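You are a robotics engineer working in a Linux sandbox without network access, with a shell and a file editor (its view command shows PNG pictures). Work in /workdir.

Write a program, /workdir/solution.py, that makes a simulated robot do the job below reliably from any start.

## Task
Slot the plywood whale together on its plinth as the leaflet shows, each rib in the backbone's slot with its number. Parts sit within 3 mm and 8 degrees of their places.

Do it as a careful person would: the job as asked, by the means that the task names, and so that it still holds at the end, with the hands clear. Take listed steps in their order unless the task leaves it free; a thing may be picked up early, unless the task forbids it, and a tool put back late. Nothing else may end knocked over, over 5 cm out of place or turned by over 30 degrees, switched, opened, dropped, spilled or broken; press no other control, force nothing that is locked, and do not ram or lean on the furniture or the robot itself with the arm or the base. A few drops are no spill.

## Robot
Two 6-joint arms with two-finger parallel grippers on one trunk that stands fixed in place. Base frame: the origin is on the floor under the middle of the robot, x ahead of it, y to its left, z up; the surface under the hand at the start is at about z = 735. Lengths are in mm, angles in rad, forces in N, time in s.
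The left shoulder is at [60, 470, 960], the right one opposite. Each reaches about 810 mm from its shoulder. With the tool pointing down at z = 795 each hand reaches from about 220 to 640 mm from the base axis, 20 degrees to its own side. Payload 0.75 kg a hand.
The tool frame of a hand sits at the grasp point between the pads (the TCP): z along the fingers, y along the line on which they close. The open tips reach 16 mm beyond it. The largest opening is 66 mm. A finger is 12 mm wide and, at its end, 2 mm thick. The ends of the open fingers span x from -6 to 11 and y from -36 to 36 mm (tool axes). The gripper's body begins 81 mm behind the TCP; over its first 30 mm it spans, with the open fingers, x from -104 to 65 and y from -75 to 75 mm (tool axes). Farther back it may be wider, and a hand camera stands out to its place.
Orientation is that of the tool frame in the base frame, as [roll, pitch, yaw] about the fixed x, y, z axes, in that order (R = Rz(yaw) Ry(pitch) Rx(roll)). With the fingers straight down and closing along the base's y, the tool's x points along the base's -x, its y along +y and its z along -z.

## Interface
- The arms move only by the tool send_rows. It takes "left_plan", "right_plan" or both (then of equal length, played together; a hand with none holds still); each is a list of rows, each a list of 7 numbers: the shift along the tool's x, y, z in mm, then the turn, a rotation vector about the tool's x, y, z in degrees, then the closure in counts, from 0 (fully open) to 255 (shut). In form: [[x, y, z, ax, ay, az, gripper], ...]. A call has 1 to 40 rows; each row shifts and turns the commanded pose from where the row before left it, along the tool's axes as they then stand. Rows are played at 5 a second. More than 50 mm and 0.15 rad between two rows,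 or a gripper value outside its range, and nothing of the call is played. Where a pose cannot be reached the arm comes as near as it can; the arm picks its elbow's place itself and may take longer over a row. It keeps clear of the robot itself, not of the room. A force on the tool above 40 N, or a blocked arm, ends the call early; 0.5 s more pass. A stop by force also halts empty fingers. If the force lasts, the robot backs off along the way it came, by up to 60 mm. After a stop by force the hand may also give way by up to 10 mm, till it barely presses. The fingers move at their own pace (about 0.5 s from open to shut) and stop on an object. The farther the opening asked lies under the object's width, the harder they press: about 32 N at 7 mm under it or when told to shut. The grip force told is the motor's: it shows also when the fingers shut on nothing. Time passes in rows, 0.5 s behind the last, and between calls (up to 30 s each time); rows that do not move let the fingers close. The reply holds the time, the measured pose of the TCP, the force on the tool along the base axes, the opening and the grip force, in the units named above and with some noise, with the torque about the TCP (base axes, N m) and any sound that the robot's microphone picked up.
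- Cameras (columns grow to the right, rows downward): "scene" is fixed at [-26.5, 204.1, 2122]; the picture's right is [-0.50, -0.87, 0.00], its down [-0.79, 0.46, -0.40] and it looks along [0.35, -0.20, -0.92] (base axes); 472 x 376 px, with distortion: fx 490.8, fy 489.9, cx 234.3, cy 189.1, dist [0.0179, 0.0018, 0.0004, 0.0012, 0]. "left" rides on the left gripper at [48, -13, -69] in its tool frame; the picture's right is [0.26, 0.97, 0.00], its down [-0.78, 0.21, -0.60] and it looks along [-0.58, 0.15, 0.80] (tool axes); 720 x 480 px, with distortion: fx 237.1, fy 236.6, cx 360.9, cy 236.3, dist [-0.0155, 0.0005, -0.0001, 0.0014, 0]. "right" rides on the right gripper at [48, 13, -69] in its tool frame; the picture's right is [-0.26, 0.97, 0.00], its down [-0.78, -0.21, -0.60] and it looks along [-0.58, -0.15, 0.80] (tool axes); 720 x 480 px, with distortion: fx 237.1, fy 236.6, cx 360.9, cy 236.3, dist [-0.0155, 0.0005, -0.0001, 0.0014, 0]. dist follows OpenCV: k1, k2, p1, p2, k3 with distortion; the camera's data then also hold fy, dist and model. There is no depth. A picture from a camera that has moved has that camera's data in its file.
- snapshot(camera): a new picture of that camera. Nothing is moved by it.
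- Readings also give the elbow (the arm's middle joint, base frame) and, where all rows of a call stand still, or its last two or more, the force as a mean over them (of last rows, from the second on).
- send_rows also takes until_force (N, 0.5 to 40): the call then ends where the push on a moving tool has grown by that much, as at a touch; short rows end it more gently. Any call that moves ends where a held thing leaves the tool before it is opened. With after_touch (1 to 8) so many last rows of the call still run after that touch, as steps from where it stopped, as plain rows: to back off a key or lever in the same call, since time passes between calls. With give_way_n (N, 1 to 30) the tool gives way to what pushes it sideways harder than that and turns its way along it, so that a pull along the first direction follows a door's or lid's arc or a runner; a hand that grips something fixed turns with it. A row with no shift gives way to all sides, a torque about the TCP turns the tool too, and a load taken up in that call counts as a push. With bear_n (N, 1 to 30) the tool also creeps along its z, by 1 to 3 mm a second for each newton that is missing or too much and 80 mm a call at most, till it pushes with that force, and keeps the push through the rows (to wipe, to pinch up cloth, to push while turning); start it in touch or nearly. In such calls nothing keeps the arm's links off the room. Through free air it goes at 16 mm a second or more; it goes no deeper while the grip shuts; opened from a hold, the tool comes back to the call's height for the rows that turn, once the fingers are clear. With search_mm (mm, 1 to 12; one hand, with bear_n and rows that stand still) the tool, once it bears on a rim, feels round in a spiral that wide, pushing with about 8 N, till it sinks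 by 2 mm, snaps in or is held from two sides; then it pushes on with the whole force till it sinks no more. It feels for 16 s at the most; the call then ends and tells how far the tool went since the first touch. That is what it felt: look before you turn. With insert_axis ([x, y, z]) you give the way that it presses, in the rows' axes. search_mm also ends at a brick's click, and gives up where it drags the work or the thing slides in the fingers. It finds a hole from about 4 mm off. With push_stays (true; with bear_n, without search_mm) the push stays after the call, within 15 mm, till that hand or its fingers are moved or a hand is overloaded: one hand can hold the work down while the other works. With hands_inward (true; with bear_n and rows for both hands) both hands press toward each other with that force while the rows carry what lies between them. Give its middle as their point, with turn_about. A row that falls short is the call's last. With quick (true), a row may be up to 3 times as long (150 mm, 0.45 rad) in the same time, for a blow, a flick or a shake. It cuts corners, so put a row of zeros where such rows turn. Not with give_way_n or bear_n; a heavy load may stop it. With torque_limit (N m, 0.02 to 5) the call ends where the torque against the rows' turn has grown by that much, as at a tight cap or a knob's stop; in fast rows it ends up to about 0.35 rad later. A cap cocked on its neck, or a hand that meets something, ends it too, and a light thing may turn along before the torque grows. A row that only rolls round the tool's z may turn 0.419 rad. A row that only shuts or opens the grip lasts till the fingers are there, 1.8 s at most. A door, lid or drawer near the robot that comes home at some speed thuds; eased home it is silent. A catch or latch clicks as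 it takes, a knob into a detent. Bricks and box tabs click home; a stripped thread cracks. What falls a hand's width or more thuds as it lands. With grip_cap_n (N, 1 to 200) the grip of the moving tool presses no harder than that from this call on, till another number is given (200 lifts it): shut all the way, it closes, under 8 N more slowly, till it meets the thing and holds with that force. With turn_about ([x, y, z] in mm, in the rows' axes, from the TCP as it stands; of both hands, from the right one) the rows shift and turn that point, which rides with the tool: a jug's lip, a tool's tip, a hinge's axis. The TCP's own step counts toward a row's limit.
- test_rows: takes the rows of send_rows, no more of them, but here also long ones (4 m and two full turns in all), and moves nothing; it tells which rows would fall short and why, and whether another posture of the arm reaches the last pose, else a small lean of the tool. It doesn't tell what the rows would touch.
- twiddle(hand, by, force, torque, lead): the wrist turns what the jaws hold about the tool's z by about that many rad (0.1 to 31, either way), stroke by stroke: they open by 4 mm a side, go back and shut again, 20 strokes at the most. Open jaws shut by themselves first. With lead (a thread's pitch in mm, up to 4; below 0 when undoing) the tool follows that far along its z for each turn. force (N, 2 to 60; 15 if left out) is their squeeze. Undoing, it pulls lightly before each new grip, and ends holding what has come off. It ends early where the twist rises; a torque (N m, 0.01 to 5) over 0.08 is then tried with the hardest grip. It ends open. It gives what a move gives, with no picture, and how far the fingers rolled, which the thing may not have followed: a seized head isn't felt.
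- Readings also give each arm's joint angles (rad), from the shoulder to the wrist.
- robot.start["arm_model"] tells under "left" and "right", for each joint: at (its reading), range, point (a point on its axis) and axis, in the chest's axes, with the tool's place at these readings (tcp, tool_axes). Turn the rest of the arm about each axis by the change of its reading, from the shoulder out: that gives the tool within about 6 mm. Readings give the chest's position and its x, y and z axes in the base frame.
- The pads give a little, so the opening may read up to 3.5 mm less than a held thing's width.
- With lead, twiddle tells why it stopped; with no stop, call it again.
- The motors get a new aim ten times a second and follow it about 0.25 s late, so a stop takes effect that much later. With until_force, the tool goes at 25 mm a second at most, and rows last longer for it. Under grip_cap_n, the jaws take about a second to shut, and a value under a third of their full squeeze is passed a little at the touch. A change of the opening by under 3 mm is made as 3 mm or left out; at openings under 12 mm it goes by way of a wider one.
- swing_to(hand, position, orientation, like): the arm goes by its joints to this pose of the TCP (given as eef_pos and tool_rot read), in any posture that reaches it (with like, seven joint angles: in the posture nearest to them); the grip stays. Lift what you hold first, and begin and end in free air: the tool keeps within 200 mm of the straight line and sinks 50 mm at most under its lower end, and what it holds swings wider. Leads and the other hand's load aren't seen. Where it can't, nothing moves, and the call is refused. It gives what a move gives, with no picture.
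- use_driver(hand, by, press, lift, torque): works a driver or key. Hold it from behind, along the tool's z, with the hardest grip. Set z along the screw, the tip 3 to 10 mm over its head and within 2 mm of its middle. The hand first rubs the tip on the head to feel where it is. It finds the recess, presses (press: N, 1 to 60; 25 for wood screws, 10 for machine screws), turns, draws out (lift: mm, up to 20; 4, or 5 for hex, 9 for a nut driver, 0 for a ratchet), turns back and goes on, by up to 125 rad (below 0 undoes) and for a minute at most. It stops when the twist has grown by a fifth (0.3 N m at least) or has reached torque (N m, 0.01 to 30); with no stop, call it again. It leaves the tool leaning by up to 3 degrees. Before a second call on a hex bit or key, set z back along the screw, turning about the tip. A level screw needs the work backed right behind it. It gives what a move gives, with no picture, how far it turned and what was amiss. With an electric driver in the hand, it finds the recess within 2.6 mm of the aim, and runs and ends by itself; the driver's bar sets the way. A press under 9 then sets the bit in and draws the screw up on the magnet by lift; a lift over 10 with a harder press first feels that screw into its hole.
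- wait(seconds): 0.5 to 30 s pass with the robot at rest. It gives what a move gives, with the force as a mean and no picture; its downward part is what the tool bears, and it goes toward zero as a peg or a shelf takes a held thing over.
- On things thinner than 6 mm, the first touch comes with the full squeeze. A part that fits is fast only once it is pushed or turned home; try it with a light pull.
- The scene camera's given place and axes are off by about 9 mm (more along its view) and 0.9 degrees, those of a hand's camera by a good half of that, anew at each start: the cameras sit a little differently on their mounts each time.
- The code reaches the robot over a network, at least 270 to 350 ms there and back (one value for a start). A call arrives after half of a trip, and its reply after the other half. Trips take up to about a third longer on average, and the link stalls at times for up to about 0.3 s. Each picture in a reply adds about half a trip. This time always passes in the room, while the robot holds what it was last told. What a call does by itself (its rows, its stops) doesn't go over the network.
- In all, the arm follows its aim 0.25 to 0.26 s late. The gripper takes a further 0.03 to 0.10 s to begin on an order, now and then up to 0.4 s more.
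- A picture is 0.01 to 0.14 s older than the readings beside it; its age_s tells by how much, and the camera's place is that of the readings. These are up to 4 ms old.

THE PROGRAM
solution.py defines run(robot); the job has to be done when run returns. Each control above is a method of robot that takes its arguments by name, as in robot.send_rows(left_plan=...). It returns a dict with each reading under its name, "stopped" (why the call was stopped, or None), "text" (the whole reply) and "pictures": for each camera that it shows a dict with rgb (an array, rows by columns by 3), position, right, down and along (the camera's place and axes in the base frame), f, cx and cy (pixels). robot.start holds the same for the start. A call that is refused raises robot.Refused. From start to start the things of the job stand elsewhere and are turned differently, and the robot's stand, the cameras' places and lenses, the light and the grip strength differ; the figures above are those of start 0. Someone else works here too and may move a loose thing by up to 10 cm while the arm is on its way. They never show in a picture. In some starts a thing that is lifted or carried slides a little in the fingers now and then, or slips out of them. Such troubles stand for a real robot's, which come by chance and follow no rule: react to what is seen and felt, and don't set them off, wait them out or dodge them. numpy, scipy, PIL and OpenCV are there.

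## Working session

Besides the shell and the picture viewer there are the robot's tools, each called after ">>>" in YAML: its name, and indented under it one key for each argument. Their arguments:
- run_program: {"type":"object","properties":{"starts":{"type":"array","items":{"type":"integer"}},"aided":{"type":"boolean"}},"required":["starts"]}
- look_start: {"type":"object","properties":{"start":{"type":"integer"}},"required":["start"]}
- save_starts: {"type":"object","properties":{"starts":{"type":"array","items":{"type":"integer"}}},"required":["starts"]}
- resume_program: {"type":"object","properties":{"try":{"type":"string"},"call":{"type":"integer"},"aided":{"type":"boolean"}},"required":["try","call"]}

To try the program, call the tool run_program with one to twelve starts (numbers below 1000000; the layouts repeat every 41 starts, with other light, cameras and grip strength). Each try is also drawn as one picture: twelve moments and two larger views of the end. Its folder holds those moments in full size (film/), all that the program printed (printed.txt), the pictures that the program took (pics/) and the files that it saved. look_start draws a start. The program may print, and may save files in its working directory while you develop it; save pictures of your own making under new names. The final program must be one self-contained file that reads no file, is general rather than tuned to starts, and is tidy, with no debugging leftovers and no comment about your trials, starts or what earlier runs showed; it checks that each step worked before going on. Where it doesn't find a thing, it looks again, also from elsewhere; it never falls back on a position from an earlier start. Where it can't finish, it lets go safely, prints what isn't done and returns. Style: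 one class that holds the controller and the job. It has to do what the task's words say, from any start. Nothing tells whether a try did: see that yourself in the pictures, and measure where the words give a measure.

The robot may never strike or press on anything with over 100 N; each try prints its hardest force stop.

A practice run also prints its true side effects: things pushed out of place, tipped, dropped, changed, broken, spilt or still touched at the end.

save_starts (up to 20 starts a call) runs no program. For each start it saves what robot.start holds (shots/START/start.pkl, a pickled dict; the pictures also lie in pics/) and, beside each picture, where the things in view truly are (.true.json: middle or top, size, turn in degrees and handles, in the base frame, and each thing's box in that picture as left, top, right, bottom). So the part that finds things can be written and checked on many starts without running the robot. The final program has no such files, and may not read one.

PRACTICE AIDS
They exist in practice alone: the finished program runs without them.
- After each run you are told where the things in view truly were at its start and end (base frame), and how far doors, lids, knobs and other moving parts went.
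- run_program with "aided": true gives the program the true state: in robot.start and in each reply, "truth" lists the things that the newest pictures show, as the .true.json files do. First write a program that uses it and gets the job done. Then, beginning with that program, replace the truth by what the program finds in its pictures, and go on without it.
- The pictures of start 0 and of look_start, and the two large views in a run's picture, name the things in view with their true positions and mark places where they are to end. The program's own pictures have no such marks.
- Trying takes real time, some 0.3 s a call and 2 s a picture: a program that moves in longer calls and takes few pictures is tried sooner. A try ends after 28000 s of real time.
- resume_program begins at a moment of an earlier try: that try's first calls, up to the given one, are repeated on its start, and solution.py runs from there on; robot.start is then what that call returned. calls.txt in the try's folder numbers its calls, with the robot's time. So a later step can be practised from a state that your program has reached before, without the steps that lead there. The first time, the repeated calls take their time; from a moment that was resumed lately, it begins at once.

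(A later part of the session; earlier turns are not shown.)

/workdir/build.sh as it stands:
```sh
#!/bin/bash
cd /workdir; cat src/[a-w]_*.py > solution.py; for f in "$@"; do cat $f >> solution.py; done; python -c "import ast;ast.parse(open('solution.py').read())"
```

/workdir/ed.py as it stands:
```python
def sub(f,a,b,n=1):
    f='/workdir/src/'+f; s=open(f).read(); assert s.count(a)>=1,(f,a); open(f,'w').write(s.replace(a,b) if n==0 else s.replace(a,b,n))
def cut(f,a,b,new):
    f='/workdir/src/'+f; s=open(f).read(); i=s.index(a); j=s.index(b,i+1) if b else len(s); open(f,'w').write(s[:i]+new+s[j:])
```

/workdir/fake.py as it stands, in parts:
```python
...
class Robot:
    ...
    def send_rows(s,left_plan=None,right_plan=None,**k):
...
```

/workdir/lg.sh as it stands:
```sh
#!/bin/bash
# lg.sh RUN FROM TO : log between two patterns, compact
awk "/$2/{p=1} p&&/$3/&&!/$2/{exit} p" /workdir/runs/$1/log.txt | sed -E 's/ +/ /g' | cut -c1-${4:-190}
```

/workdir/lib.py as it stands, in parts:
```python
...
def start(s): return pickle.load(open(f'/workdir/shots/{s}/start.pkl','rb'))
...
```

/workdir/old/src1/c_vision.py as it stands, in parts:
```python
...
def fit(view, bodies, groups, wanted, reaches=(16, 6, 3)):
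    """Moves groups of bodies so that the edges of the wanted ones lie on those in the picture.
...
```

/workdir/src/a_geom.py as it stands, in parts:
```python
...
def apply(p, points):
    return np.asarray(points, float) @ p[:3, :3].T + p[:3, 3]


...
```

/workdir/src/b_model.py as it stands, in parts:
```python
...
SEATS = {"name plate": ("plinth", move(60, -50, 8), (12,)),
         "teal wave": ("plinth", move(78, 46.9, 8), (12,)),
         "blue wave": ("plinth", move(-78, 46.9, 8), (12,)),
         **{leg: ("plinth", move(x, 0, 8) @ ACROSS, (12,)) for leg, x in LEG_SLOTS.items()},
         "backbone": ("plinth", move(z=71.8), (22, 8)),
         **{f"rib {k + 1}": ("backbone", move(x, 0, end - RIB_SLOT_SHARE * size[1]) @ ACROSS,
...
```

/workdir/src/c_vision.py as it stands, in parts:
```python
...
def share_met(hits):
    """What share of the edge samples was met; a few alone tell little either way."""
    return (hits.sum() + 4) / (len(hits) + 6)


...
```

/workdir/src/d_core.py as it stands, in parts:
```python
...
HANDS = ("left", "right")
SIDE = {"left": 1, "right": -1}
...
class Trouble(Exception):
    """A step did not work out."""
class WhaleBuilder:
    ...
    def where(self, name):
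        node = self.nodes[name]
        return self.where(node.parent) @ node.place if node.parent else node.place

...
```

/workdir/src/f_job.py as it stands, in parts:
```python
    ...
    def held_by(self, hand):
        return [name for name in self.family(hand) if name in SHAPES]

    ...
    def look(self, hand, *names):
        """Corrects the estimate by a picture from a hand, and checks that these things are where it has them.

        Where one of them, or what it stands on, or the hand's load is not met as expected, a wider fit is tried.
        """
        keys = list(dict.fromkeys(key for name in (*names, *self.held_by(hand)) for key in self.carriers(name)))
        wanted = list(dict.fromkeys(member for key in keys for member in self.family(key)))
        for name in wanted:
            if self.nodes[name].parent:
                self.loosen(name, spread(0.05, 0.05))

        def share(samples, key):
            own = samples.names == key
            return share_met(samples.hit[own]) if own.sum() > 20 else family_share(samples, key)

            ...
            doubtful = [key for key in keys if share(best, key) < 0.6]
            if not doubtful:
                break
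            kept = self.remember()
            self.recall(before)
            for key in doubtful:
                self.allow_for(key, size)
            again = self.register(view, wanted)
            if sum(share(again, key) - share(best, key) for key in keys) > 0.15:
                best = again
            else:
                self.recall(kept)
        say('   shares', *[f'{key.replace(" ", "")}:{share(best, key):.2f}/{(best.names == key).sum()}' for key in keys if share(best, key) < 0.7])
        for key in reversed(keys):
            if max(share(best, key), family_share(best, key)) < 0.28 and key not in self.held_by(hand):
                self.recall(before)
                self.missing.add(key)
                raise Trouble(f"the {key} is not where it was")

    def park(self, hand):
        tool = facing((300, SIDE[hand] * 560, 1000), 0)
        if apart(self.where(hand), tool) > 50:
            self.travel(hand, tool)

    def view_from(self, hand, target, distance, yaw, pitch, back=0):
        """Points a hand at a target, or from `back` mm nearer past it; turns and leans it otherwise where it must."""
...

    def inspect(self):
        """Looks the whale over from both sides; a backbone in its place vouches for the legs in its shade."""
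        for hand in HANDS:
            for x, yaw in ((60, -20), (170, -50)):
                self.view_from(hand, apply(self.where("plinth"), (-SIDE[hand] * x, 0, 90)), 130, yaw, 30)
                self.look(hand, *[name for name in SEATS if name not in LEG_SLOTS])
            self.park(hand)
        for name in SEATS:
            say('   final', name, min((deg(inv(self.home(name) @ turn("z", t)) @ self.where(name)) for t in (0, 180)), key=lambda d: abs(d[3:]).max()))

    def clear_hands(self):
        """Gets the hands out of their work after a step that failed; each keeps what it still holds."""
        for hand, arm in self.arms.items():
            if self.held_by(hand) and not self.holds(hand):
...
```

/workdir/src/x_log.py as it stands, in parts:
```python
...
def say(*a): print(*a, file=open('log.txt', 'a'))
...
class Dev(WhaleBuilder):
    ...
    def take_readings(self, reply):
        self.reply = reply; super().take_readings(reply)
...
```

```bash
cd /workdir; python - <<'E'
from ed import *
sub('f_job.py','''            if sum(share(again, key) - share(best, key) for key in keys) > 0.15:''','''            if sum(max(share(again, key), 0.45) - max(share(best, key), 0.45) for key in keys) > 0.15:''')
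sub('f_job.py','''                raise Trouble(f"the {key} is not where it was")
''','''                raise Trouble(f"the {key} is not where it was")
        return best
''')
sub('f_job.py','''a wider fit is tried.
''','''a wider fit is tried.
        Gives the edge samples of the fit.
''')
cut('f_job.py','    def inspect(self):','        for name in SEATS:\n            say','''    def inspect(self):
        """Looks the whale over from both sides; a part whose edges are mostly not met counts as missing."""
        looks = []
        for hand in HANDS:
            for x, y, yaw, pitch in ((60, 0, -20, 30), (170, 0, -50, 30), (110, 50, -90, 10)):
                self.view_from(hand, apply(self.where("plinth"), (-SIDE[hand] * x, y, 90)), 130, yaw, pitch)
                looks.append(self.look(hand, "backbone"))
            self.park(hand)
        for name in SEATS:
            say('   pooled', name, round(share_met(np.concatenate([samples.hit[samples.names == name] for samples in looks])), 2), sum((s.names == name).sum() for s in looks))
            if share_met(np.concatenate([samples.hit[samples.names == name] for samples in looks])) < 0.35:
                self.missing.add(name)
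''')
E
cat > src/y_drop.py <<'E'

import zlib
_Dev = Dev
class Dev(_Dev):
    victims = None
    def set_in(self, hand, name, turned):
        if self.victims is None:
            self.rng = np.random.default_rng(zlib.crc32(self.robot.start["pictures"]["left"]["rgb"].tobytes()))
            self.victims = set(self.rng.choice([n for n in SEATS], 3, replace=False).tolist()); say('victims', self.victims)
        self.drop = hand if name in self.victims else None
        self.victims.discard(name)
        return super().set_in(hand, name, turned)
    def play(self, hand, commands, *a, **k):
        if getattr(self, 'drop', None) == hand and len(commands) > 3:
            self.drop = None
            n = max(1, int(self.rng.uniform(0.1, 0.8) * len(commands)))
            super().play(hand, commands[:n], *a, **k)
            r = self.robot.send_rows(**{hand + '_plan': [[0] * 7] * 4 + [[0] * 6 + [255]] * 3})
            self.take_readings(r)
            say('!! DROPPED', self.held_by(hand), self.where(hand)[:3, 3], r['stopped'])
            raise Trouble('dropped on purpose')
        return super().play(hand, commands, *a, **k)
E
./build.sh src/x_log.py src/y_drop.py; sed -n '/def flat_grasps/,/^def [a-z_]*(.*$/p' src/*.py | head -60;  grep -n "def lying_place" -A32 src/c_vision.py
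```

```text
def flat_grasps(name):
    """Pad poses in a part's frame with the fingertips beside two edges, down at the face that it lies on."""
    for (x, z, across, width), face, tilt in product(narrows(name), (-90, 90), (0, -20, 20, -35, 35)):
        back = 8.3 + (5 * abs(np.sin(np.radians(tilt))) - 2.7) / np.cos(np.radians(tilt))
        pad = move(x, 0, z) @ turn("y", across) @ turn("x", face) @ ACROSS @ turn("y", tilt) @ move(z=-back)
        yield pad, width, min(14, 66 - width), 12 + (tilt / 20) ** 2


def grasps_of(name, *kinds):
297:def lying_place(view, eye, bodies, name, middle):
298-    """Where a part most likely lies flat about `middle`, by its colour where none of the bodies has that colour."""
299-    material, cell, half = LOOKS[name][0], 2.0, (100, 100) if name != "backbone" else (200, 200)
300-    plane, drawn = middle @ move(z=6), render(view, [(shape, inv(eye) @ place) for shape, place in bodies])
301-    taken = cv2.dilate((drawn.materials[drawn.face_at] == material).astype("f4"), np.ones((5, 5)))
302-    picture, inside = flattened(view, inv(eye) @ plane, half, cell)
303-    taken = flattened(Record(**{**vars(view), "rgb": taken}), inv(eye) @ plane, half, cell)[0]
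304-    like = (likeness(picture, np.full(inside.shape, material), 1.0) * inside * (1 - taken)).astype("f4")
305-    outline = np.insert(OUTLINES[name], 1, 0, axis=1)
306-    centre = move(*-(outline.min(0) + outline.max(0)) / 2)
307-    size = int(np.linalg.norm(apply(centre, outline), axis=1).max() / cell) + 6
308-    best = (-np.inf, None)
309-    for angle, face in product(np.arange(0, 360, 500 / size ** 1.2), (90, -90) if name == "backbone" else (90,)):
310-        lying, mask = turn("z", angle) @ turn("x", face) @ centre, np.zeros((2 * size + 1, 2 * size + 1), "u1")
311-        cv2.fillPoly(mask, [np.round(apply(lying, outline)[:, :2] / cell + size).astype(np.int32)], 1)
312-        ring = cv2.dilate(mask, np.ones((7, 7), "u1")) - mask
313-        _, score, _, at = cv2.minMaxLoc(cv2.filter2D(like, -1, (mask / mask.sum() - ring / ring.sum()).astype("f4"),
314-                                                     borderType=cv2.BORDER_CONSTANT))
315-        if score > best[0]:
316-            best = (score, middle @ move(*(np.array(at) - half) * cell, 3) @ lying)
317-    return best[1]
```

>>> run_program:
  starts: [42,43,47,54,55,56]
  aided: true

```text
start 42: the program ran to its end; ended at 3201 s after 1833 calls; force stops 0; side effects: none; picture: runs/032_start42/film.png
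truly, at the start (base frame, mm): slotted plinth middle [493.0, 50.0, 745.0], turned -95.0 degrees; plywood leg middle [604.0, 437.0, 782.0], turned -82.0 degrees; plywood leg middle [617.0, -306.0, 782.0], turned -82.0 degrees; blue wave middle [337.0, 401.0, 757.0], turned -82.0 degrees; teal wave middle [403.0, -335.0, 757.0], turned -82.0 degrees; black name plate middle [349.0, -342.0, 756.0], turned -82.0 degrees; beige rib middle [396.0, 362.0, 772.0], turned -82.0 degrees; blue rib middle [450.0, 370.0, 776.0], turned -82.0 degrees; white flipper rib middle [497.0, 422.0, 779.0], turned -82.0 degrees; beige rib middle [557.0, 384.0, 780.0], turned -82.0 degrees; blue rib middle [544.0, 475.0, 779.0], turned -82.0 degrees; white rib middle [437.0, 461.0, 778.0], turned -82.0 degrees; beige rib middle [570.0, -359.0, 775.0], turned -82.0 degrees; blue rib middle [557.0, -268.0, 772.0], turned -82.0 degrees; white rib middle [504.0, -275.0, 769.0], turned -82.0 degrees; beige rib middle [463.0, -373.0, 766.0], turned -82.0 degrees
truly, at the end (base frame, mm): slotted plinth middle [464.0, 60.0, 745.0], turned -96.0 degrees; plywood leg middle [474.0, 147.0, 786.0], turned -6.0 degrees; plywood leg middle [461.0, 28.0, 786.0], turned -6.0 degrees; blue wave middle [520.0, 132.0, 761.0], turned 84.0 degrees; teal wave middle [502.0, -23.0, 761.0], turned 84.0 degrees; black name plate middle [408.0, 6.0, 760.0], turned -96.0 degrees; beige rib middle [481.0, 207.0, 826.0], turned -6.0 degrees; blue rib middle [479.0, 183.0, 827.0], turned -6.0 degrees; white flipper rib middle [476.0, 159.0, 827.0], turned -6.0 degrees; beige rib middle [473.0, 135.0, 827.0], turned -6.0 degrees; blue rib middle [471.0, 112.0, 827.0], turned -6.0 degrees; white rib middle [468.0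, 88.0, 827.0], turned 173.0 degrees; beige rib middle [465.0, 64.0, 827.0], turned -7.0 degrees; blue rib middle [462.0, 40.0, 826.0], turned 174.0 degrees; white rib middle [460.0, 16.0, 826.0], turned -6.0 degrees; beige rib middle [457.0, -8.0, 827.0], turned 174.0 degrees
Trying again: dropped on purpose
Trying again: dropped on purpose
Trying again: dropped on purpose
Trying again: no hand can bring the fluke to its seat
Trying again: no hand can bring the fluke to its seat
Trying again: no hand can bring the fluke to its seat
Trying again: no hand can bring the fluke to its seat
Trying again: no hand can bring the fluke to its seat
Not in place: fluke, spout.

start 43: the program ran to its end; ended at 1875 s after 715 calls; force stops 0; side effects: none; picture: runs/032_start43/film.png
truly, at the start (base frame, mm): slotted plinth middle [452.0, -46.0, 745.0], turned -92.0 degrees; plywood leg middle [558.0, 333.0, 782.0], turned -105.0 degrees; plywood leg middle [584.0, -384.0, 782.0], turned -77.0 degrees; blue wave middle [297.0, 404.0, 757.0], turned -105.0 degrees; teal wave middle [374.0, -431.0, 757.0], turned -77.0 degrees; black name plate middle [321.0, -443.0, 756.0], turned -77.0 degrees; beige rib middle [337.0, 345.0, 772.0], turned -105.0 degrees; blue rib middle [389.0, 331.0, 776.0], turned -105.0 degrees; white flipper rib middle [454.0, 361.0, 779.0], turned -105.0 degrees; beige rib middle [494.0, 302.0, 780.0], turned -105.0 degrees; blue rib middle [518.0, 391.0, 779.0], turned -105.0 degrees; white rib middle [414.0, 420.0, 778.0], turned -105.0 degrees; beige rib middle [542.0, -441.0, 775.0], turned -77.0 degrees; blue rib middle [522.0, -351.0, 772.0], turned -77.0 degrees; white rib middle [469.0, -363.0, 769.0], turned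 -77.0 degrees; beige rib middle [436.0, -464.0, 766.0], turned -77.0 degrees
truly, at the end (base frame, mm): slotted plinth middle [452.0, -46.0, 745.0], turned -92.0 degrees; plywood leg middle [455.0, 42.0, 786.0], turned -2.0 degrees; plywood leg middle [451.0, -78.0, 786.0], turned -2.0 degrees; blue wave middle [501.0, 31.0, 761.0], turned -92.0 degrees; teal wave middle [496.0, -125.0, 761.0], turned -92.0 degrees; black name plate middle [400.0, -104.0, 760.0], turned -92.0 degrees; beige rib middle [576.0, 220.0, 761.0], turned 0.0 degrees; blue rib middle [390.0, 331.0, 776.0], turned -105.0 degrees; white flipper rib middle [454.0, 361.0, 779.0], turned -105.0 degrees; beige rib middle [494.0, 303.0, 780.0], turned -105.0 degrees; blue rib middle [518.0, 391.0, 779.0], turned -105.0 degrees; white rib middle [414.0, 420.0, 778.0], turned -105.0 degrees; beige rib middle [544.0, -440.0, 775.0], turned -78.0 degrees; blue rib middle [524.0, -350.0, 772.0], turned -77.0 degrees; white rib middle [472.0, -362.0, 769.0], turned -77.0 degrees; beige rib middle [439.0, -464.0, 766.0], turned -77.0 degrees
Trying again: dropped on purpose
Trying again: the left arm stopped short: stopped in row 3 (left hand): the held thing left the tool; the commanded pose is now the measured one
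Trying again: dropped on purpose
Trying again: the backbone is not where it was
Trying again: the backbone is not to be found
Trying again: the backbone is not where it was
Trying again: the backbone is not where it was
Trying again: the backbone is not where it was
Not in place: backbone, rib 1, rib 2, rib 3, rib 4, rib 5, rib 6, rib 7, rib 8, rib 9, rib 10, rib 11, rib 12, fluke, spout.

start 47: the program ran to its end; ended at 869 s after 294 calls; force stops 0; side effects: none; picture: runs/032_start47/film.png
truly, at the start (base frame, mm): slotted plinth middle [441.0, 7.0, 745.0], turned -94.0 degrees; plywood leg middle [599.0, 321.0, 782.0], turned -103.0 degrees; plywood leg middle [569.0, -364.0, 782.0], turned -90.0 degrees; blue wave middle [336.0, 384.0, 757.0], turned -103.0 degrees; teal wave middle [353.0, -364.0, 757.0], turned -90.0 degrees; black name plate middle [299.0, -364.0, 756.0], turned -90.0 degrees; beige rib middle [378.0, 327.0, 772.0], turned -103.0 degrees; blue rib middle [431.0, 314.0, 776.0], turned -103.0 degrees; white flipper rib middle [494.0, 346.0, 779.0], turned -103.0 degrees; beige rib middle [536.0, 289.0, 780.0], turned -103.0 degrees; blue rib middle [557.0, 379.0, 779.0], turned -103.0 degrees; white rib middle [452.0, 404.0, 778.0], turned -103.0 degrees; beige rib middle [515.0, -410.0, 775.0], turned -90.0 degrees; blue rib middle [515.0, -318.0, 772.0], turned -90.0 degrees; white rib middle [461.0, -318.0, 769.0], turned -90.0 degrees; beige rib middle [407.0, -410.0, 766.0], turned -90.0 degrees
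truly, at the end (base frame, mm): slotted plinth middle [441.0, 7.0, 745.0], turned -94.0 degrees; plywood leg middle [599.0, 321.0, 782.0], turned -103.0 degrees; plywood leg middle [569.0, -364.0, 782.0], turned -90.0 degrees; blue wave middle [336.0, 384.0, 757.0], turned -103.0 degrees; teal wave middle [353.0, -364.0, 757.0], turned -90.0 degrees; black name plate middle [246.0, -339.0, 738.0], turned -87.0 degrees; beige rib middle [378.0, 327.0, 772.0], turned -103.0 degrees; blue rib middle [431.0, 314.0, 776.0], turned -103.0 degrees; white flipper rib middle [494.0, 346.0, 779.0], turned -103.0 degrees; beige rib middle [536.0, 289.0, 780.0], turned -103.0 degrees; blue rib middle [557.0, 379.0, 779.0], turned -103.0 degrees; white rib middle [452.0, 404.0, 778.0], turned -103.0 degrees; beige rib middle [515.0, -410.0, 775.0], turned -90.0 degrees; blue rib middle [515.0, -318.0, 772.0], turned -90.0 degrees; white rib middle [461.0, -318.0, 769.0], turned -90.0 degrees; beige rib middle [407.0, -410.0, 766.0], turned -90.0 degrees
Trying again: dropped on purpose
Trying again: the name plate is not to be found
Trying again: the name plate is not to be found
Trying again: the name plate is not to be found
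Trying again: the name plate is not to be found
Trying again: the name plate is not to be found
Not in place: name plate, teal wave, blue wave, front leg, hind leg, backbone, rib 1, rib 2, rib 3, rib 4, rib 5, rib 6, rib 7, rib 8, rib 9, rib 10, rib 11, rib 12, fluke, spout.

start 54: the program ran to its end; ended at 3429 s after 1872 calls; force stops 0; side effects: none; picture: runs/032_start54/film.png
truly, at the start (base frame, mm): slotted plinth middle [433.0, -107.0, 745.0], turned -94.0 degrees; plywood leg middle [674.0, 271.0, 782.0], turned -90.0 degrees; plywood leg middle [571.0, -402.0, 782.0], turned -89.0 degrees; blue wave middle [404.0, 271.0, 757.0], turned -90.0 degrees; teal wave middle [355.0, -405.0, 757.0], turned -89.0 degrees; black name plate middle [301.0, -406.0, 756.0], turned -89.0 degrees; beige rib middle [458.0, 225.0, 772.0], turned -90.0 degrees; blue rib middle [512.0, 225.0, 776.0], turned -90.0 degrees; white flipper rib middle [566.0, 271.0, 779.0], turned -90.0 degrees; beige rib middle [620.0, 225.0, 780.0], turned -90.0 degrees; blue rib middle [620.0, 317.0, 779.0], turned -90.0 degrees; white rib middle [512.0, 317.0, 778.0], turned -90.0 degrees; beige rib middle [518.0, -449.0, 775.0], turned -89.0 degrees; blue rib middle [516.0, -357.0, 772.0], turned -89.0 degrees; white rib middle [462.0, -357.0, 769.0], turned -89.0 degrees; beige rib middle [410.0, -450.0, 766.0], turned -89.0 degrees
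truly, at the end (base frame, mm): slotted plinth middle [433.0, -107.0, 745.0], turned -94.0 degrees; plywood leg middle [440.0, -19.0, 786.0], turned 176.0 degrees; plywood leg middle [432.0, -139.0, 786.0], turned 176.0 degrees; blue wave middle [486.0, -33.0, 761.0], turned 86.0 degrees; teal wave middle [475.0, -188.0, 761.0], turned 86.0 degrees; black name plate middle [380.0, -164.0, 760.0], turned -94.0 degrees; beige rib middle [444.0, 40.0, 826.0], turned -4.0 degrees; blue rib middle [442.0, 16.0, 827.0], turned -4.0 degrees; white flipper rib middle [441.0, -8.0, 827.0], turned -4.0 degrees; beige rib middle [439.0, -32.0, 827.0], turned -4.0 degrees; blue rib middle [437.0, -55.0, 827.0], turned -6.0 degrees; white rib middle [436.0, -80.0, 827.0], turned -4.0 degrees; beige rib middle [434.0, -103.0, 827.0], turned -4.0 degrees; blue rib middle [433.0, -127.0, 826.0], turned -4.0 degrees; white rib middle [431.0, -151.0, 826.0], turned 176.0 degrees; beige rib middle [430.0, -175.0, 827.0], turned 176.0 degrees
Trying again: dropped on purpose
Trying again: dropped on purpose
Trying again: dropped on purpose
The whale is built.

start 55: the program ran to its end; ended at 534 s after 176 calls; force stops 0; side effects: none; picture: runs/032_start55/film.png
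truly, at the start (base frame, mm): slotted plinth middle [411.0, 38.0, 745.0], turned -93.0 degrees; plywood leg middle [619.0, 426.0, 782.0], turned -88.0 degrees; plywood leg middle [560.0, -412.0, 782.0], turned -117.0 degrees; blue wave middle [349.0, 417.0, 757.0], turned -88.0 degrees; teal wave middle [367.0, -316.0, 757.0], turned -117.0 degrees; black name plate middle [319.0, -292.0, 756.0], turned -117.0 degrees; beige rib middle [405.0, 373.0, 772.0], turned -88.0 degrees; blue rib middle [459.0, 375.0, 776.0], turned -88.0 degrees; white flipper rib middle [511.0, 423.0, 779.0], turned -88.0 degrees; beige rib middle [567.0, 378.0, 780.0], turned -88.0 degrees; blue rib middle [564.0, 470.0, 779.0], turned -88.0 degrees; white rib middle [456.0, 467.0, 778.0], turned -88.0 degrees; beige rib middle [491.0, -429.0, 775.0], turned -117.0 degrees; blue rib middle [533.0, -347.0, 772.0], turned -117.0 degrees; white rib middle [484.0, -323.0, 769.0], turned -117.0 degrees; beige rib middle [395.0, -381.0, 766.0], turned -117.0 degrees
truly, at the end (base frame, mm): slotted plinth middle [411.0, 38.0, 745.0], turned -93.0 degrees; plywood leg middle [619.0, 426.0, 782.0], turned -88.0 degrees; plywood leg middle [560.0, -412.0, 782.0], turned -117.0 degrees; blue wave middle [349.0, 417.0, 757.0], turned -88.0 degrees; teal wave middle [367.0, -316.0, 757.0], turned -117.0 degrees; black name plate middle [378.0, -115.0, 772.0], turned -102.0 degrees; beige rib middle [405.0, 373.0, 772.0], turned -88.0 degrees; blue rib middle [459.0, 375.0, 776.0], turned -88.0 degrees; white flipper rib middle [511.0, 423.0, 779.0], turned -88.0 degrees; beige rib middle [567.0, 378.0, 780.0], turned -88.0 degrees; blue rib middle [564.0, 470.0, 779.0], turned -88.0 degrees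; white rib middle [456.0, 467.0, 778.0], turned -88.0 degrees; beige rib middle [492.0, -429.0, 775.0], turned -117.0 degrees; blue rib middle [533.0, -347.0, 772.0], turned -117.0 degrees; white rib middle [484.0, -323.0, 769.0], turned -117.0 degrees; beige rib middle [395.0, -381.0, 766.0], turned -117.0 degrees
Trying again: dropped on purpose
Trying again: no hand can bring the name plate to its seat
Trying again: no hand can bring the name plate to its seat
Trying again: no hand can bring the name plate to its seat
Trying again: no hand can bring the name plate to its seat
Trying again: no hand can bring the name plate to its seat
Not in place: name plate, teal wave, blue wave, front leg, hind leg, backbone, rib 1, rib 2, rib 3, rib 4, rib 5, rib 6, rib 7, rib 8, rib 9, rib 10, rib 11, rib 12, fluke, spout.

start 56: the program ran to its end; ended at 1545 s after 799 calls; force stops 0; side effects: none; picture: runs/032_start56/film.png
truly, at the start (base frame, mm): slotted plinth middle [432.0, 69.0, 745.0], turned -100.0 degrees; plywood leg middle [556.0, 520.0, 782.0], turned -75.0 degrees; plywood leg middle [673.0, -295.0, 782.0], turned -98.0 degrees; blue wave middle [295.0, 449.0, 757.0], turned -75.0 degrees; teal wave middle [459.0, -266.0, 757.0], turned -98.0 degrees; black name plate middle [406.0, -259.0, 756.0], turned -98.0 degrees; beige rib middle [360.0, 419.0, 772.0], turned -75.0 degrees; blue rib middle [412.0, 433.0, 776.0], turned -75.0 degrees; white flipper rib middle [452.0, 492.0, 779.0], turned -75.0 degrees; beige rib middle [516.0, 462.0, 780.0], turned -75.0 degrees; blue rib middle [492.0, 550.0, 779.0], turned -75.0 degrees; white rib middle [388.0, 522.0, 778.0], turned -75.0 degrees; beige rib middle [614.0, -333.0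, 775.0], turned -98.0 degrees; blue rib middle [626.0, -242.0, 772.0], turned -98.0 degrees; white rib middle [573.0, -235.0, 769.0], turned -98.0 degrees; beige rib middle [507.0, -319.0, 766.0], turned -98.0 degrees
truly, at the end (base frame, mm): slotted plinth middle [432.0, 69.0, 745.0], turned -100.0 degrees; plywood leg middle [447.0, 156.0, 786.0], turned 170.0 degrees; plywood leg middle [427.0, 38.0, 786.0], turned -10.0 degrees; blue wave middle [491.0, 138.0, 761.0], turned 80.0 degrees; teal wave middle [465.0, -16.0, 761.0], turned -100.0 degrees; black name plate middle [372.0, 18.0, 760.0], turned -100.0 degrees; beige rib middle [457.0, 215.0, 826.0], turned -10.0 degrees; blue rib middle [453.0, 191.0, 827.0], turned 170.0 degrees; white flipper rib middle [476.0, 313.0, 775.0], turned -35.0 degrees; beige rib middle [518.0, 462.0, 780.0], turned -75.0 degrees; blue rib middle [493.0, 551.0, 779.0], turned -75.0 degrees; white rib middle [389.0, 522.0, 778.0], turned -75.0 degrees; beige rib middle [615.0, -333.0, 775.0], turned -98.0 degrees; blue rib middle [627.0, -242.0, 772.0], turned -98.0 degrees; white rib middle [573.0, -235.0, 769.0], turned -98.0 degrees; beige rib middle [508.0, -319.0, 766.0], turned -98.0 degrees
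Trying again: dropped on purpose
Trying again: the rib 3 is not where it was
Trying again: the fingers have missed the rib 3
Trying again: the fingers have missed the rib 3
Trying again: the fingers have missed the rib 3
Trying again: the rib 3 is not where it was
Not in place: rib 3, rib 4, rib 5, rib 6, rib 7, rib 8, rib 9, rib 10, rib 11, rib 12, fluke, spout.
```

```bash
cd /workdir; cat > jumps.py <<'E'
import glob,re,sys,numpy as np
for f in sorted(glob.glob(f'runs/{sys.argv[1]}_*/log.txt')):
    last=None;out=[];ctx=''
    for l in open(f):
        if l.startswith('====='): part=l[6:l.index('[')].strip(); w=re.findall(r'\), ([\d.]+)\)',l)
        if l.startswith(' > grip'): last=np.zeros(6); n=0
        if l.startswith(' > ') and not l.startswith((' > adv',' > trav',' > back')): ctx=l[3:].split()[0]
        if l.startswith('   in hand'):
            v=np.array(l[l.index('[')+1:l.index(']')].split(),float); d=v-last
            if np.linalg.norm(d[:3])>2.8 or np.linalg.norm(d[3:])>3.5: out.append(f"{part}/{ctx}{n}/w{w[0]}:{d[0]:.0f},{d[2]:.0f},{np.linalg.norm(d[3:]):.0f}deg")
            last=v; n+=1
    print(f.split('/')[1],*out)
E
python jumps.py '03[01]'; ./lg.sh 032_start43 'DROPPED' '===== front' 150 | grep -vE "^[lr] t|> advance|shares|guess" | head -30
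```

```text
030_start10
030_start11
030_start12 name plate/set_in1/w6.0:4,6,1deg
030_start17 front leg/grip0/w27.1:-2,-4,1deg front leg/set_in1/w27.1:2,3,1deg rib 8/let_go0/w50:-3,1,3deg
030_start3 hind leg/set_in1/w27.1:-2,4,0deg
030_start5
030_start7
030_start9 hind leg/set_in1/w6.0:-1,4,9deg
!! DROPPED ['teal wave'] [ 422.33 -396.57 891.01] None
!! TROUBLE in travel Trouble dropped on purpose
 > clear_hands
 > survey_again
 > travel right
found again plinth 0.79 [ 0. -0. 0. 0. 0. -0.]
found again rest 0.85 [ 3.39 -0. 0. 0. 0. 0. ]
found again block 0.87 [-0. -3.31 0. 0. 0. 0. ]
found again left rack 0.79 [ 0. -0. 0. 0. 0. 0.]
found again right rack 0.46 [0. 0. 0. 0. 0. 0.]
 > install teal wave
 > find_part teal wave
 > travel right 66
 reg 38 right camera moved [ 0. 0. 0. 0. -0. 0.]
 reg 38 right camera tealwave:11/65 moved [ 1.76 -2.7 -0.06 0.18 -0.13 0.2 ]
 reg 38 right camera tealwave:2/39 moved [-0.73 2.23 1.81 0.08 0.41 -0.05]
 reg 38 right camera moved [-0. 0. -0. 0. -0. -0.]
 reg 38 right camera moved [-0. 0. -0. 0. -0. -0.]
 reg 38 right camera tealwave:80/95 moved [-1.47 -1.68 -0.75 -1.5 0.62 -0.16]
 reg 38 right camera tealwave:80/102 moved [-1.87 -1.71 -0.52 -4.61 0.87 -0.59]
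===== teal wave [('right', array([ -23.3 , 5.6 , 13. , 0. , -127.28, 127.28]), 26), ('left', array([-47.5 , 0. , 22.87, 173.87, 0. , 46.59]), 6.0), ('
 > pick right teal wave
 > travel right 33
 > grip right teal wave
 reg 39 right camera tealwave:79/132 moved [-0.87 -0.47 0.2 0.58 -0.04 0.33]
 reg 40 right camera tealwave:92/168 moved [ 0.17 0.26 -0.04 0.48 0. -0.04]
 reg 40 right camera tealwave:93/172 moved [ 0.18 0.37 -0.06 0.72 0. -0.07]
 reg 40 right camera tealwave:93/171 moved [ 0.18 0.44 -0.07 0.86 0. -0.1 ]
 reg 41 right camera tealwave:102/215 moved [-0.19 -0.05 0.04 0.2 -0.06 -0.02]
 reg 41 right camera tealwave:102/207 moved [-0.22 -0.04 0.07 0.3 -0.14 -0.1 ]Traceback (most recent call last):
  File "/workdir/jumps.py", line 10, in <module>
    if np.linalg.norm(d[:3])>2.8 or np.linalg.norm(d[3:])>3.5: out.append(f"{part}/{ctx}{n}/w{w[0]}:{d[0]:.0f},{d[2]:.0f},{np.linalg.norm(d[3:]):.0f}deg")
                                                                                              ~^^^
IndexError: list index out of range
```

```bash
cd /workdir; sed -i "s/w=re.findall(r'\\\\), (\[\\\\d.\]+)\\\\)',l)/w=['']/" jumps.py; grep -n "w=" jumps.py; python jumps.py '0[23][0189]' | awk 'NF>1'; ls runs | grep -cE '^0(28|29|30|31)'; grep -l "held thing left" runs/*/log.txt | head
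```

```text
5:        if l.startswith('====='): part=l[6:l.index('[')].strip(); w=['']
029_start0 name plate/set_in2/w:-0,1,4deg name plate/set_in3/w:0,2,5deg
029_start12 name plate/set_in3/w:0,1,5deg name plate/set_in8/w:1,-0,5deg name plate/set_in9/w:0,-0,5deg name plate/set_in10/w:1,-2,4deg name plate/set_in13/w:2,-3,4deg name plate/set_in15/w:1,-2,5deg name plate/set_in21/w:-3,-8,7deg name plate/hand_over0/w:-5,-8,28deg
029_start17 name plate/grip0/w:11,-8,1deg name plate/set_in2/w:-2,-0,17deg name plate/set_in8/w:1,-1,5deg name plate/set_in11/w:2,0,5deg name plate/set_in19/w:-3,-1,4deg name plate/set_in20/w:2,3,9deg name plate/let_go0/w:2,-2,0deg name plate/let_go0/w:7,-10,2deg name plate/set_in1/w:1,-0,5deg name plate/set_in12/w:4,2,4deg name plate/hand_over22/w:3,1,10deg name plate/let_go0/w:-1,-7,6deg name plate/set_in6/w:-0,-0,4deg name plate/set_in8/w:1,0,4deg name plate/let_go0/w:10,-12,7deg teal wave/grip0/w:5,-11,5deg teal wave/set_in24/w:0,-1,6deg teal wave/hand_over0/w:6,-7,20deg hind leg/grip0/w:1,1,1deg hind leg/hand_over1/w:4,6,1deg rib 7/grip0/w:1,0,1deg rib 7/let_go0/w:4,-5,13deg rib 7/let_go0/w:1,-0,6deg rib 8/grip0/w:1,-0,0deg rib 8/let_go0/w:5,-2,7deg rib 8/hand_over0/w:2,-0,2deg rib 8/set_in1/w:-1,3,2deg rib 9/grip0/w:4,-4,6deg rib 10/grip0/w:2,-3,3deg rib 10/let_go0/w:-2,2,3deg
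029_start3 hind leg/set_in1/w:-2,4,0deg backbone/set_in72/w:2,3,3deg
030_start12 name plate/set_in1/w:4,6,1deg
030_start17 front leg/grip0/w:-2,-4,1deg front leg/set_in1/w:2,3,1deg rib 8/let_go0/w:-3,1,3deg
030_start3 hind leg/set_in1/w:-2,4,0deg
030_start9 hind leg/set_in1/w:-1,4,9deg
031_start1 fluke/grip0/w:-2,-0,4deg
031_start15 rib 10/steady1/w:-0,1,4deg
031_start16 rib 5/grip0/w:1,-4,0deg
031_start53 front leg/grip0/w:-1,-3,2deg
27
runs/013_start0/log.txt
runs/025_start2/log.txt
runs/027_start12/log.txt
runs/027_start7/log.txt
runs/029_start12/log.txt
runs/032_start43/log.txt
```

```bash
cd /workdir; for r in 013_start0 025_start2 027_start12 027_start7 029_start12; do echo "== $r"; awk '/^=====/{p=$2" "$3} /^ > /{c2=c1; c1=c; c=$0} /held thing left/&&/^[lr] t/{print p, c2, c1, c; print substr($0,1,60)}' runs/$r/log.txt | head -4; done; grep -n -B12 "held thing left" runs/032_start43/log.txt | grep -E " > |^[0-9]+[-:][lr] t" | cut -c1-150 | sed -E 's/ +/ /g' | tail -9
```

```text
== 013_start0
backbone [('left',  > advance left 6  > line_up left 0.7  > advance left
l t 795.5 at [407.6 128.7 862.8] lag [0 0 0 0 0 0] F [0.1, -
== 025_start2
fluke [('right',  > advance left 12  > advance left 4  > travel right
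r t 3276.0 at [ 435.4 -378.4  979.3] lag [0 0 0 0 0 0] sag [
== 027_start12
rib 7  > advance right 3  > back_off right 20.5 50  > advance right 6
r t 1456.1 at [ 657.6 -344.9  864.7] lag [0 0 0 0 0 0] sag [
== 027_start7
rib 8  > advance right 6  > hand_over left rib 8  > travel right
r t 2068.9 at [433.7 -16.7 964. ] lag [0 0 0 0 0 0] sag [ -3
== 029_start12
name plate  > travel right  > travel right  > travel right
r t 617.9 at [ 522.7 -241.1  938.1] lag [0 0 0 0 0 0] sag [ 
731- > advance left 6
732-l t 703.6 at [443.4 46.6 864. ] lag [ -1 8 -5 -14 8 -5] sag [ -1 21 4 -16 4 2] F [1.7, -1.7, 2.8] op 4.8 
733-l t 705.0 at [444. 45.8 860.1] lag [ -1 7 9 -13 1 -1] sag [ -1 21 4 -15 3 1] F [-3.4, 5.6, 0.3] op 4.8 
734-l t 706.5 at [444. 46.7 856.2] lag [ -2 6 -3 -15 6 0] sag [ -1 21 4 -15 3 1] F [0.4, -1.9, 2.8] op 4.8 
739- > advance left 3
740-l t 708.4 at [443.9 46.9 854. ] lag [ -2 6 -3 -16 8 1] sag [ -1 21 4 -15 3 1] F [2.0, 0.2, 2.3] op 4.8 
741-l t 709.8 at [443.5 46.6 850.8] lag [ -1 7 -4 -16 8 1] sag [ -1 21 4 -15 3 1] F [1.3, -0.9, 1.8] op 4.8 
742:l t 711.5 at [443.7 46.7 847.1] lag [0 0 0 0 0 0] sag [ -1 21 4 -15 3 1] F [0.0, -0.7, 2.3] op 0.0 stopped in row 3 (left hand): the held 
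```

```bash
cd /workdir; ./lg.sh 032_start43 '===== front' '===== hind' 150 | grep -E "=====|in hand| at [0-9]+ |shares .|!!|placed|> (set_in|pick|find|hand_over|clear)" | head -40; echo; for r in 025_start2 027_start12 027_start7 029_start12; do echo "== $r"; grep -B25 -m1 "held thing left" runs/$r/log.txt | grep -E "in hand|^[lr] t" | sed -E 's/ +/ /g; s/lag.*F/F/' | cut -c1-90 | tail -5; done
```

```text
===== front leg [('left', array([ -6.73, 0. , 76.71, 178.46, 0. , 23.49]), 6.0)]
 > pick left front leg
 in hand [ 0.03 0.03 0.06 -0.07 0.25 0.09]
 > set_in left front leg
 in hand [-1.82 0.01 12.91 -0.29 -2.43 -0.16]
 in hand [-1.82 0.03 12.97 -0.64 -2.29 -0.21]
 in hand [-1.78 0.03 12.94 -1.01 -2.2 -0.24]
 at 16 [-2.08 -0.84 -2.12 -0.43 0.23 -0.35] seat off [0. 0. 0.]
 in hand [-1.84 0.03 13.06 -0.87 -2.66 -0.37]
 at 5 [ 1.44 -2.2 5.97 -0.39 -0.1 0.16] seat off [0. 0. 0.]
 in hand [-1.83 0.1 12.99 -1.23 -2.57 -0.44]
 at 5 [ 1.55 -1.37 5.97 -0.45 -0.14 -0.04] seat off [0. 0. 0.]
 in hand [-1.82 0.07 13.04 -1.12 -2.77 -0.51]
 in hand [-1.82 0.08 13. -1.1 -2.77 -0.57]
 in hand [-1.82 0.11 12.98 -1.11 -2.77 -0.65]
 at 16 [ 0.38 0.19 0.76 -0.11 0.17 0.05] seat off [0. 0. 0.]
!! TROUBLE in advance Trouble the left arm stopped short: stopped in row 3 (left hand): the held thing left the tool; the commanded pose is now the me
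 > clear_hands
 > find_part front leg

== 025_start2
l t 3268.2 at [461.3 37.5 890.7] F [-4.8, 4.1, 0.5] op 0.0 
l t 3269.6 at [462. 37.6 889. ] F [-2.1, 1.5, 2.9] op 0.0 
l t 3271.1 at [462.8 37. 887.6] F [-0.1, -0.8, 2.5] op 0.0 
l t 3272.5 at [461.9 37. 885.8] F [-3.5, 3.4, 1.4] op 0.0 
r t 3276.0 at [ 435.4 -378.4 979.3] F [3.6, 0.1, 0.6] op 5.3 stopped in row 11 (right hand
== 027_start12
r t 1449.7 at [ 656. -345.1 806.5] F [2.3, -0.7, -6.0] op 53.0 
r t 1451.0 at [ 655.9 -345. 811.7] F [2.4, 0.5, -4.4] op 53.0 
r t 1452.5 at [ 656.1 -345. 812.5] F [2.7, 1.0, -4.6] op 53.0 
r t 1453.8 at [ 655.5 -345.3 813.8] F [0.9, 0.4, -4.5] op 53.0 
r t 1456.1 at [ 657.6 -344.9 864.7] F [4.9, 0.5, 1.8] op 0.0 stopped in row 5 (right hand)
== 027_start7
r t 2055.4 at [ 657.8 -236.8 806. ] F [3.9, 1.0, -4.0] op 48.6 
r t 2056.9 at [ 657.9 -236.8 807.3] F [2.8, 1.4, -5.4] op 48.6 
r t 2058.9 at [ 656.8 -236.1 853.9] F [0.1, -0.2, -4.4] op 48.6 
 in hand [ 1.2 -0.34 -0.65 -0.95 1.14 -0.1 ]
r t 2068.9 at [433.7 -16.7 964. ] F [-2.0, -2.4, 0.1] op 0.0 stopped in row 39 (right hand
== 029_start12
r t 612.8 at [ 385.1 -239.8 933.9] F [6.5, 5.2, -0.1] op 4.8 
r t 617.9 at [ 522.7 -241.1 938.1] F [-1.8, -0.8, -0.9] op 0.0 stopped in row 14 (right ha
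```

```bash
cd /workdir; sed -n '133,$p' src/b_model.py
```

```text
         "spout": ("backbone", move(-188.1, 0, 33.6) @ ACROSS, (28.4, 13.4))}

# Parts that would tip the backbone off its legs, the hand that keeps it down meanwhile, and where.
STEADY = {**dict.fromkeys(("rib 1", "rib 2", "rib 3"), ("right", "backbone", (32, 0, 34))),
          **dict.fromkeys(("rib 9", "rib 10", "rib 11", "rib 12", "fluke"), ("left", "rib 4", (0, 0, RIB_SIZES[3][1]))),
          "spout": ("right", "rib 8", (0, 0, RIB_SIZES[7][1]))}


# ---------------------------------------------------------------- the hand, in the tool's frame

def finger(side, material):
    tip = [(-2.46, 0.05, 16.5), (7.46, 0, 16), (7.46, 1.8, 16), (-2.46, 1.8, 16.5)]
    root = [(-23.1, 5.75, -40), (18.35, 6.2, -40), (18.35, 26.95, -40), (-23.1, 26.95, -40)]
    return loft(*[(np.array(ring) * (1, side, 1))[::side] for ring in (root, tip)], material, material)


def knuckle(side, reach):
    front = [(-20, 3, -22), (16, 3, -22), (16, 13 + reach / 4.5, -22), (-20, 13 + reach / 4.5, -22)]
    back = [(-30, 2, -78), (28, 2, -78), (28, reach, -78), (-30, reach, -78)]
    return loft(*[(np.array(ring) * (1, side, 1))[::side] for ring in (back, front)], HIDDEN, HIDDEN)


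# A finger as it is, as it masks the hand camera's view, and as it shows there.
JAWS = {(side, kind): (finger(side, material), knuckle(side, reach)) for side in (1, -1)
        for kind, material, reach in (("solid", HIDDEN, 32), ("mask", HIDDEN, 68), ("shown", BLACK, 68))}
PALM = [block(-32, 32, -75, 75, -120, -78), block(-106, -30, -28, 28, -158, -88),
        block(30, 66, -26, 26, -100, -58), block(-36, 36, -36, 36, -235, -120)]
PAD = move(2.5, 0, 8)


def jaws(opening, kind):
    return [(shape, move(y=side * opening / 2)) for side in (1, -1) for shape in JAWS[side, kind]]


def hand_solids(opening, kind="solid"):
    return jaws(opening, kind) + [(shape, np.eye(4)) for shape in PALM]


@lru_cache(maxsize=64)
def hand_points(opening):
    return np.vstack([apply(place, edge_points(shape, 8)) for shape, place in hand_solids(opening)])


# ---------------------------------------------------------------- ways to hold a part

def face_anchors(name):
    """Points of a part that the fingers may aim at, each with a cost."""
    if name == "backbone":
        return [((x, 8), ((x + 64) / 25) ** 2) for x in (-64, -40, -88, -16, -112, -136)]
    if "wave" in name:
        return [((x, 22), abs(x) / 50) for x in (0, -47, 47, -60, 60)]
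    if name == "name plate":
        return [((x, 20), abs(x) / 50) for x in (0, -30, 30)]
    if name == "fluke":
        return [((x, 4), 1) for x in (-30, 30)]
    height = max(z for _, z in OUTLINES[name])
    return [((0, share * height), cost) for share, cost in ((0.6, 0), (0.4, 0.3))]


def face_grasps(name):
    """Pad poses in a part's frame with a finger on each face, leaning in the part's plane."""
    outline = np.array(OUTLINES[name], "f4")
    hull = cv2.convexHull(outline) if "leg" in name or "rib" in name and name != "rib 3" else outline
    for anchor, cost in face_anchors(name):
        for lean in (0, -15, 15, -30, 30, -45, 45, -60, 60, -75, 75, -105, 105, -135, 135, -160, 160):
            back = np.array([np.sin(np.radians(lean)), np.cos(np.radians(lean))])
            edge = max(far for far in range(-20, 80) if cv2.pointPolygonTest(hull, tuple(anchor + far * back), False) >= 0)
            for depth, more in ((9, 0), (5.5, 1.5), (2, 4)):
                x, z = anchor + (edge - depth) * back
                yield move(x, 0, z) @ turn("y", lean) @ DOWN, 6.0, 22.0, cost + more + min(abs(lean) / 35, 3) ** 2


def edge_grasps(name):
    """Pad poses in a part's frame with a finger on each of two opposite edges, tilted out of its plane."""
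    if name == "fluke":
        for tilt in (0, -20, 20, -40, 40):
            for cant in (0, -6, 6, -12, 12):
                sin, cos = np.sin(np.radians(cant)), np.cos(np.radians(cant))
                pad = move(z=-1.6) @ turn("x", -90 - cant) @ turn("y", tilt) @ move(z=abs(17.7 * abs(sin) - 3 * cos) - 5.5)
                yield pad, 35.4 * cos + 6 * abs(sin), 12.0, (tilt / 35) ** 2 + (cant / 8) ** 2
        return
    if name == "backbone":
        for x in (-52, -76, -28, -100, -4, -124):
            for tilt in (-25, 25, -36, 36, -45, 45, -54, 54, -63, 63):
                pad = move(x, 0, 25.5) @ turn("x", tilt) @ move(z=8.3) @ ACROSS @ DOWN
                yield pad, 41.7, 2.2, 4 + ((x + 64) / 25) ** 2 + (tilt / 45) ** 2
        return
    if "leg" in name:
        holds = [(0, 76, 27.1, 14, 1.5)]
    elif "rib" in name and name != "rib 3":
        width, height = RIB_SIZES[int(name[4:]) - 1]
        holds = [(0, 0.47 * height + up, width, min(12, 66 - width), 3 + abs(up - 1) / 3) for up in (1, 4, -6)]
    else:
        holds = []
    for x, z, width, slack, cost in holds:
        for tilt in (0, -12, 12, -24, 24, -36, 36, -50, 50, -70, 70):
            yield move(x, 0, z) @ turn("x", tilt) @ ACROSS @ DOWN, width, slack, cost + (tilt / 35) ** 2


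def narrows(name):
    """Where a part that lies flat is taken across: a point, the direction in degrees, and the width there."""
    if "rib" in name:
        width, height = RIB_SIZES[int(name[4:]) - 1]
        return [(0, 47 if name == "rib 3" else 0.47 * height, 0, width)]
    return {"plate": [(x, 17, 90, 34) for x in (0, -22, 22)],
            "wave": [(0, 18, 90, 36), (-23.3, 13, 90, 26), (23.3, 13, 90, 26)],
            "leg": [(0, 45, 0, 29.6), (0, 76, 0, 27.2)],
            "backbone": [(x, 17, 90, 34) for x in (-64, -40, -16, -112)],
            "fluke": [(0, -1.6, 90, 35.4)],
            "spout": [(0, 16, 0, 23), (0, 31, 0, 19.5)]}[name.split()[-1]]


def flat_grasps(name):
    """Pad poses in a part's frame with the fingertips beside two edges, down at the face that it lies on."""
    for (x, z, across, width), face, tilt in product(narrows(name), (-90, 90), (0, -20, 20, -35, 35)):
        back = 8.3 + (5 * abs(np.sin(np.radians(tilt))) - 2.7) / np.cos(np.radians(tilt))
        pad = move(x, 0, z) @ turn("y", across) @ turn("x", face) @ ACROSS @ turn("y", tilt) @ move(z=-back)
        yield pad, width, min(14, 66 - width), 12 + (tilt / 20) ** 2


def grasps_of(name, *kinds):
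    """Each way to hold a part: the tool's pose in its frame, the width held, the room to open beyond that,
    and whether the fingers must come and go along their own length."""
    for kind in kinds:
        axial = kind is flat_grasps or kind is edge_grasps and name in ("backbone", "fluke")
        for (pad, width, slack, cost), flip in product(kind(name), (0, 180)):
            tool = pad @ turn("z", flip) @ inv(PAD)
            if min(gap(shape, apply(inv(tool @ place), EDGE_POINTS[name])) for shape, place in hand_solids(width + 2)) > -0.3:
                yield Record(tool=tool, width=width, slack=slack, cost=cost, axial=axial)
```

```bash
cd /workdir; python jumps.py '02[4-8]' | awk 'NF>1' | cut -c1-260; python jumps.py 032 | awk 'NF>1' | cut -c1-300; ls runs | grep -E '^02[4-9]' | tr '\n' ' '; echo; python - <<'E'
import glob,re,collections
c=collections.defaultdict(collections.Counter)
for f in sorted(glob.glob('runs/03[01]_*/log.txt')):
    for l in open(f):
        if l.startswith('====='):
            part=l[6:l.index('[')].strip(); w=re.findall(r'\]\), (?:np.float64\()?([\d.]+)',l)
            c[part]['-'.join('F' if float(x)<7 else 'E' for x in w)]+=1
for k,v in c.items(): print(k,dict(v))
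E
```

```text
025_start12 name plate/set_in3/w:1,0,4deg name plate/set_in6/w:0,1,4deg
025_start2 fluke/grip0/w:0,-2,7deg
025_start4 teal wave/hand_over0/w:1,-3,1deg
025_start8 name plate/set_in2/w:0,3,3deg
027_start12 rib 4/set_in1/w:2,4,4deg
027_start2 name plate/grip0/w:-4,2,5deg name plate/set_in1/w:-0,-1,4deg name plate/set_in3/w:4,-1,6deg
027_start7 rib 4/set_in1/w:-0,1,4deg
032_start42 front leg/grip0/w:-1,-3,0deg front leg/hand_over1/w:-3,0,0deg hind leg/set_in1/w:2,5,0deg backbone/grip0/w:3,2,1deg rib 10/hand_over1/w:0,0,4deg
032_start43 teal wave/grip0/w:-1,3,6deg front leg/set_in1/w:-2,13,3deg
032_start54 hind leg/set_in10/w:0,4,8deg hind leg/set_in11/w:0,-0,10deg rib 5/set_in1/w:-2,4,5deg
024_start12 024_start8 025_start12 025_start2 025_start3 025_start4 025_start7 025_start8 026_start2 027_start12 027_start2 027_start3 027_start4 027_start7 027_start8 028_start8 029_start0 029_start12 029_start17 029_start3 029_start7 029_start8 
name plate {'F': 20}
teal wave {'F': 19, 'F-F': 1}
blue wave {'F': 20}
front leg {'F': 8, 'E': 12}
hind leg {'E': 9, 'E-F-E': 1, 'E-F-F-F': 1, 'F': 9}
backbone {'E': 17, 'F': 3}
rib 1 {'F': 5, 'E': 15}
rib 2 {'F': 20}
rib 3 {'F': 20}
rib 4 {'F': 19, 'E': 3}
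rib 5 {'F': 17, 'E': 3}
rib 6 {'F': 20}
rib 7 {'F': 11, 'F-F': 4, 'E-F-E': 2, 'E-F-F-F': 1, 'E-F-F': 1, 'E': 1}
rib 8 {'F': 13, 'E': 5, 'E-F-F-F': 2}
rib 9 {'E': 13, 'F-F': 2, 'F': 5}
rib 10 {'E': 12, 'F': 6, 'F-F': 2}
rib 11 {'E': 18, 'F': 2}
rib 12 {'E': 20}
fluke {'E': 20}
spout {'F': 20}
```

```bash
cd /workdir; cat pl.py; export OMP_NUM_THREADS=1; ./build.sh src/x_log.py; time python pl.py 1 | cut -c1-170
```

```text
from dev import *
import time
W=pickle.load(open('worlds.pkl','rb'))
class R: pass
def world(s):
    r=R(); r.start=start(s); b=WhaleBuilder(r)
    for n,p in W[s].items():
        if n=='leaflet': p=W[s]['rest']@move(0,28)
        b.add_node(n,None,level(p,735),np.zeros(6))
    for part,(store,spot,_) in STORES.items(): b.add_node(part,store,spot,np.zeros(6))
    return b
def gname(g):
    p=g.tool@PAD; z=p[:3,2]
    return ('F%d'%round(np.degrees(np.arctan2(-z[0],-z[2]))) if g.width==6 else 'E%d'%round(np.degrees(np.arctan2(z[1],-z[2]))))+'@%d,%d'%(p[0,3],p[2,3])
if __name__=='__main__':
    if len(sys.argv)<2: print({n:len(g) for n,g in b.grasps.items()})
    for s in map(int,sys.argv[1:]):
        b=world(s); t=time.time(); out=[]; st=[]
        for name in SEATS:
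            try:
                chain,turned=b.plan(name); h,g,_=chain[-1]
                r0=b.margin(chain[0][0],b.where(name)@chain[0][1].tool); r1=b.margin(h,b.seat(name)@turned@g.tool)
                if min(r0,r1)<14 or len(chain)>1 or g.width>7 and name!='fluke': out.append(f"{name.replace(' ','')}[{r0:.0f},{r1:.0f}] "+'>'.join(h[0]+gname(g).split('@')[0] for h,g,_ in chain))
                if name in STEADY:
                    if STEADY[name][0]==h: st.append('x')
                    else:
                        b.nodes[name].parent=h; b.nodes[name].place=inv(g.tool); b.steadying_pose(name,turned); st.append('%d'%b.steady_merit)
            except Trouble as e: out.append('!!!'+name); turned=np.eye(4)
            b.nodes[name].parent=SEATS[name][0]; b.nodes[name].place=SEATS[name][1]@turned
            if name=='name plate' and b.where('plinth')[0,3]>480:
                inward=-b.where('plinth')[:3,1]; room=(b.where('block')-b.where('plinth'))[:3,3]@inward-102
                b.nodes['plinth'].place=move(*(inward*min(max(room,3),30)))@b.where('plinth')
        print(s,b.where('plinth')[:2,3].round(),round(time.time()-t),'steady',' '.join(st),'::',' | '.join(out),flush=True)
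1 [463.  53.] 46 steady 19 19 16 23 29 30 30 30 19 :: hindleg[35,22] rE24 | backbone[7,36] lE54 | rib1[63,58] lE-12 | rib7[22,5] rF45 | rib10[51,24] rE-12 | rib11[36,33] 
real	0m48.944s
user	0m48.708s
sys	0m0.100s
```

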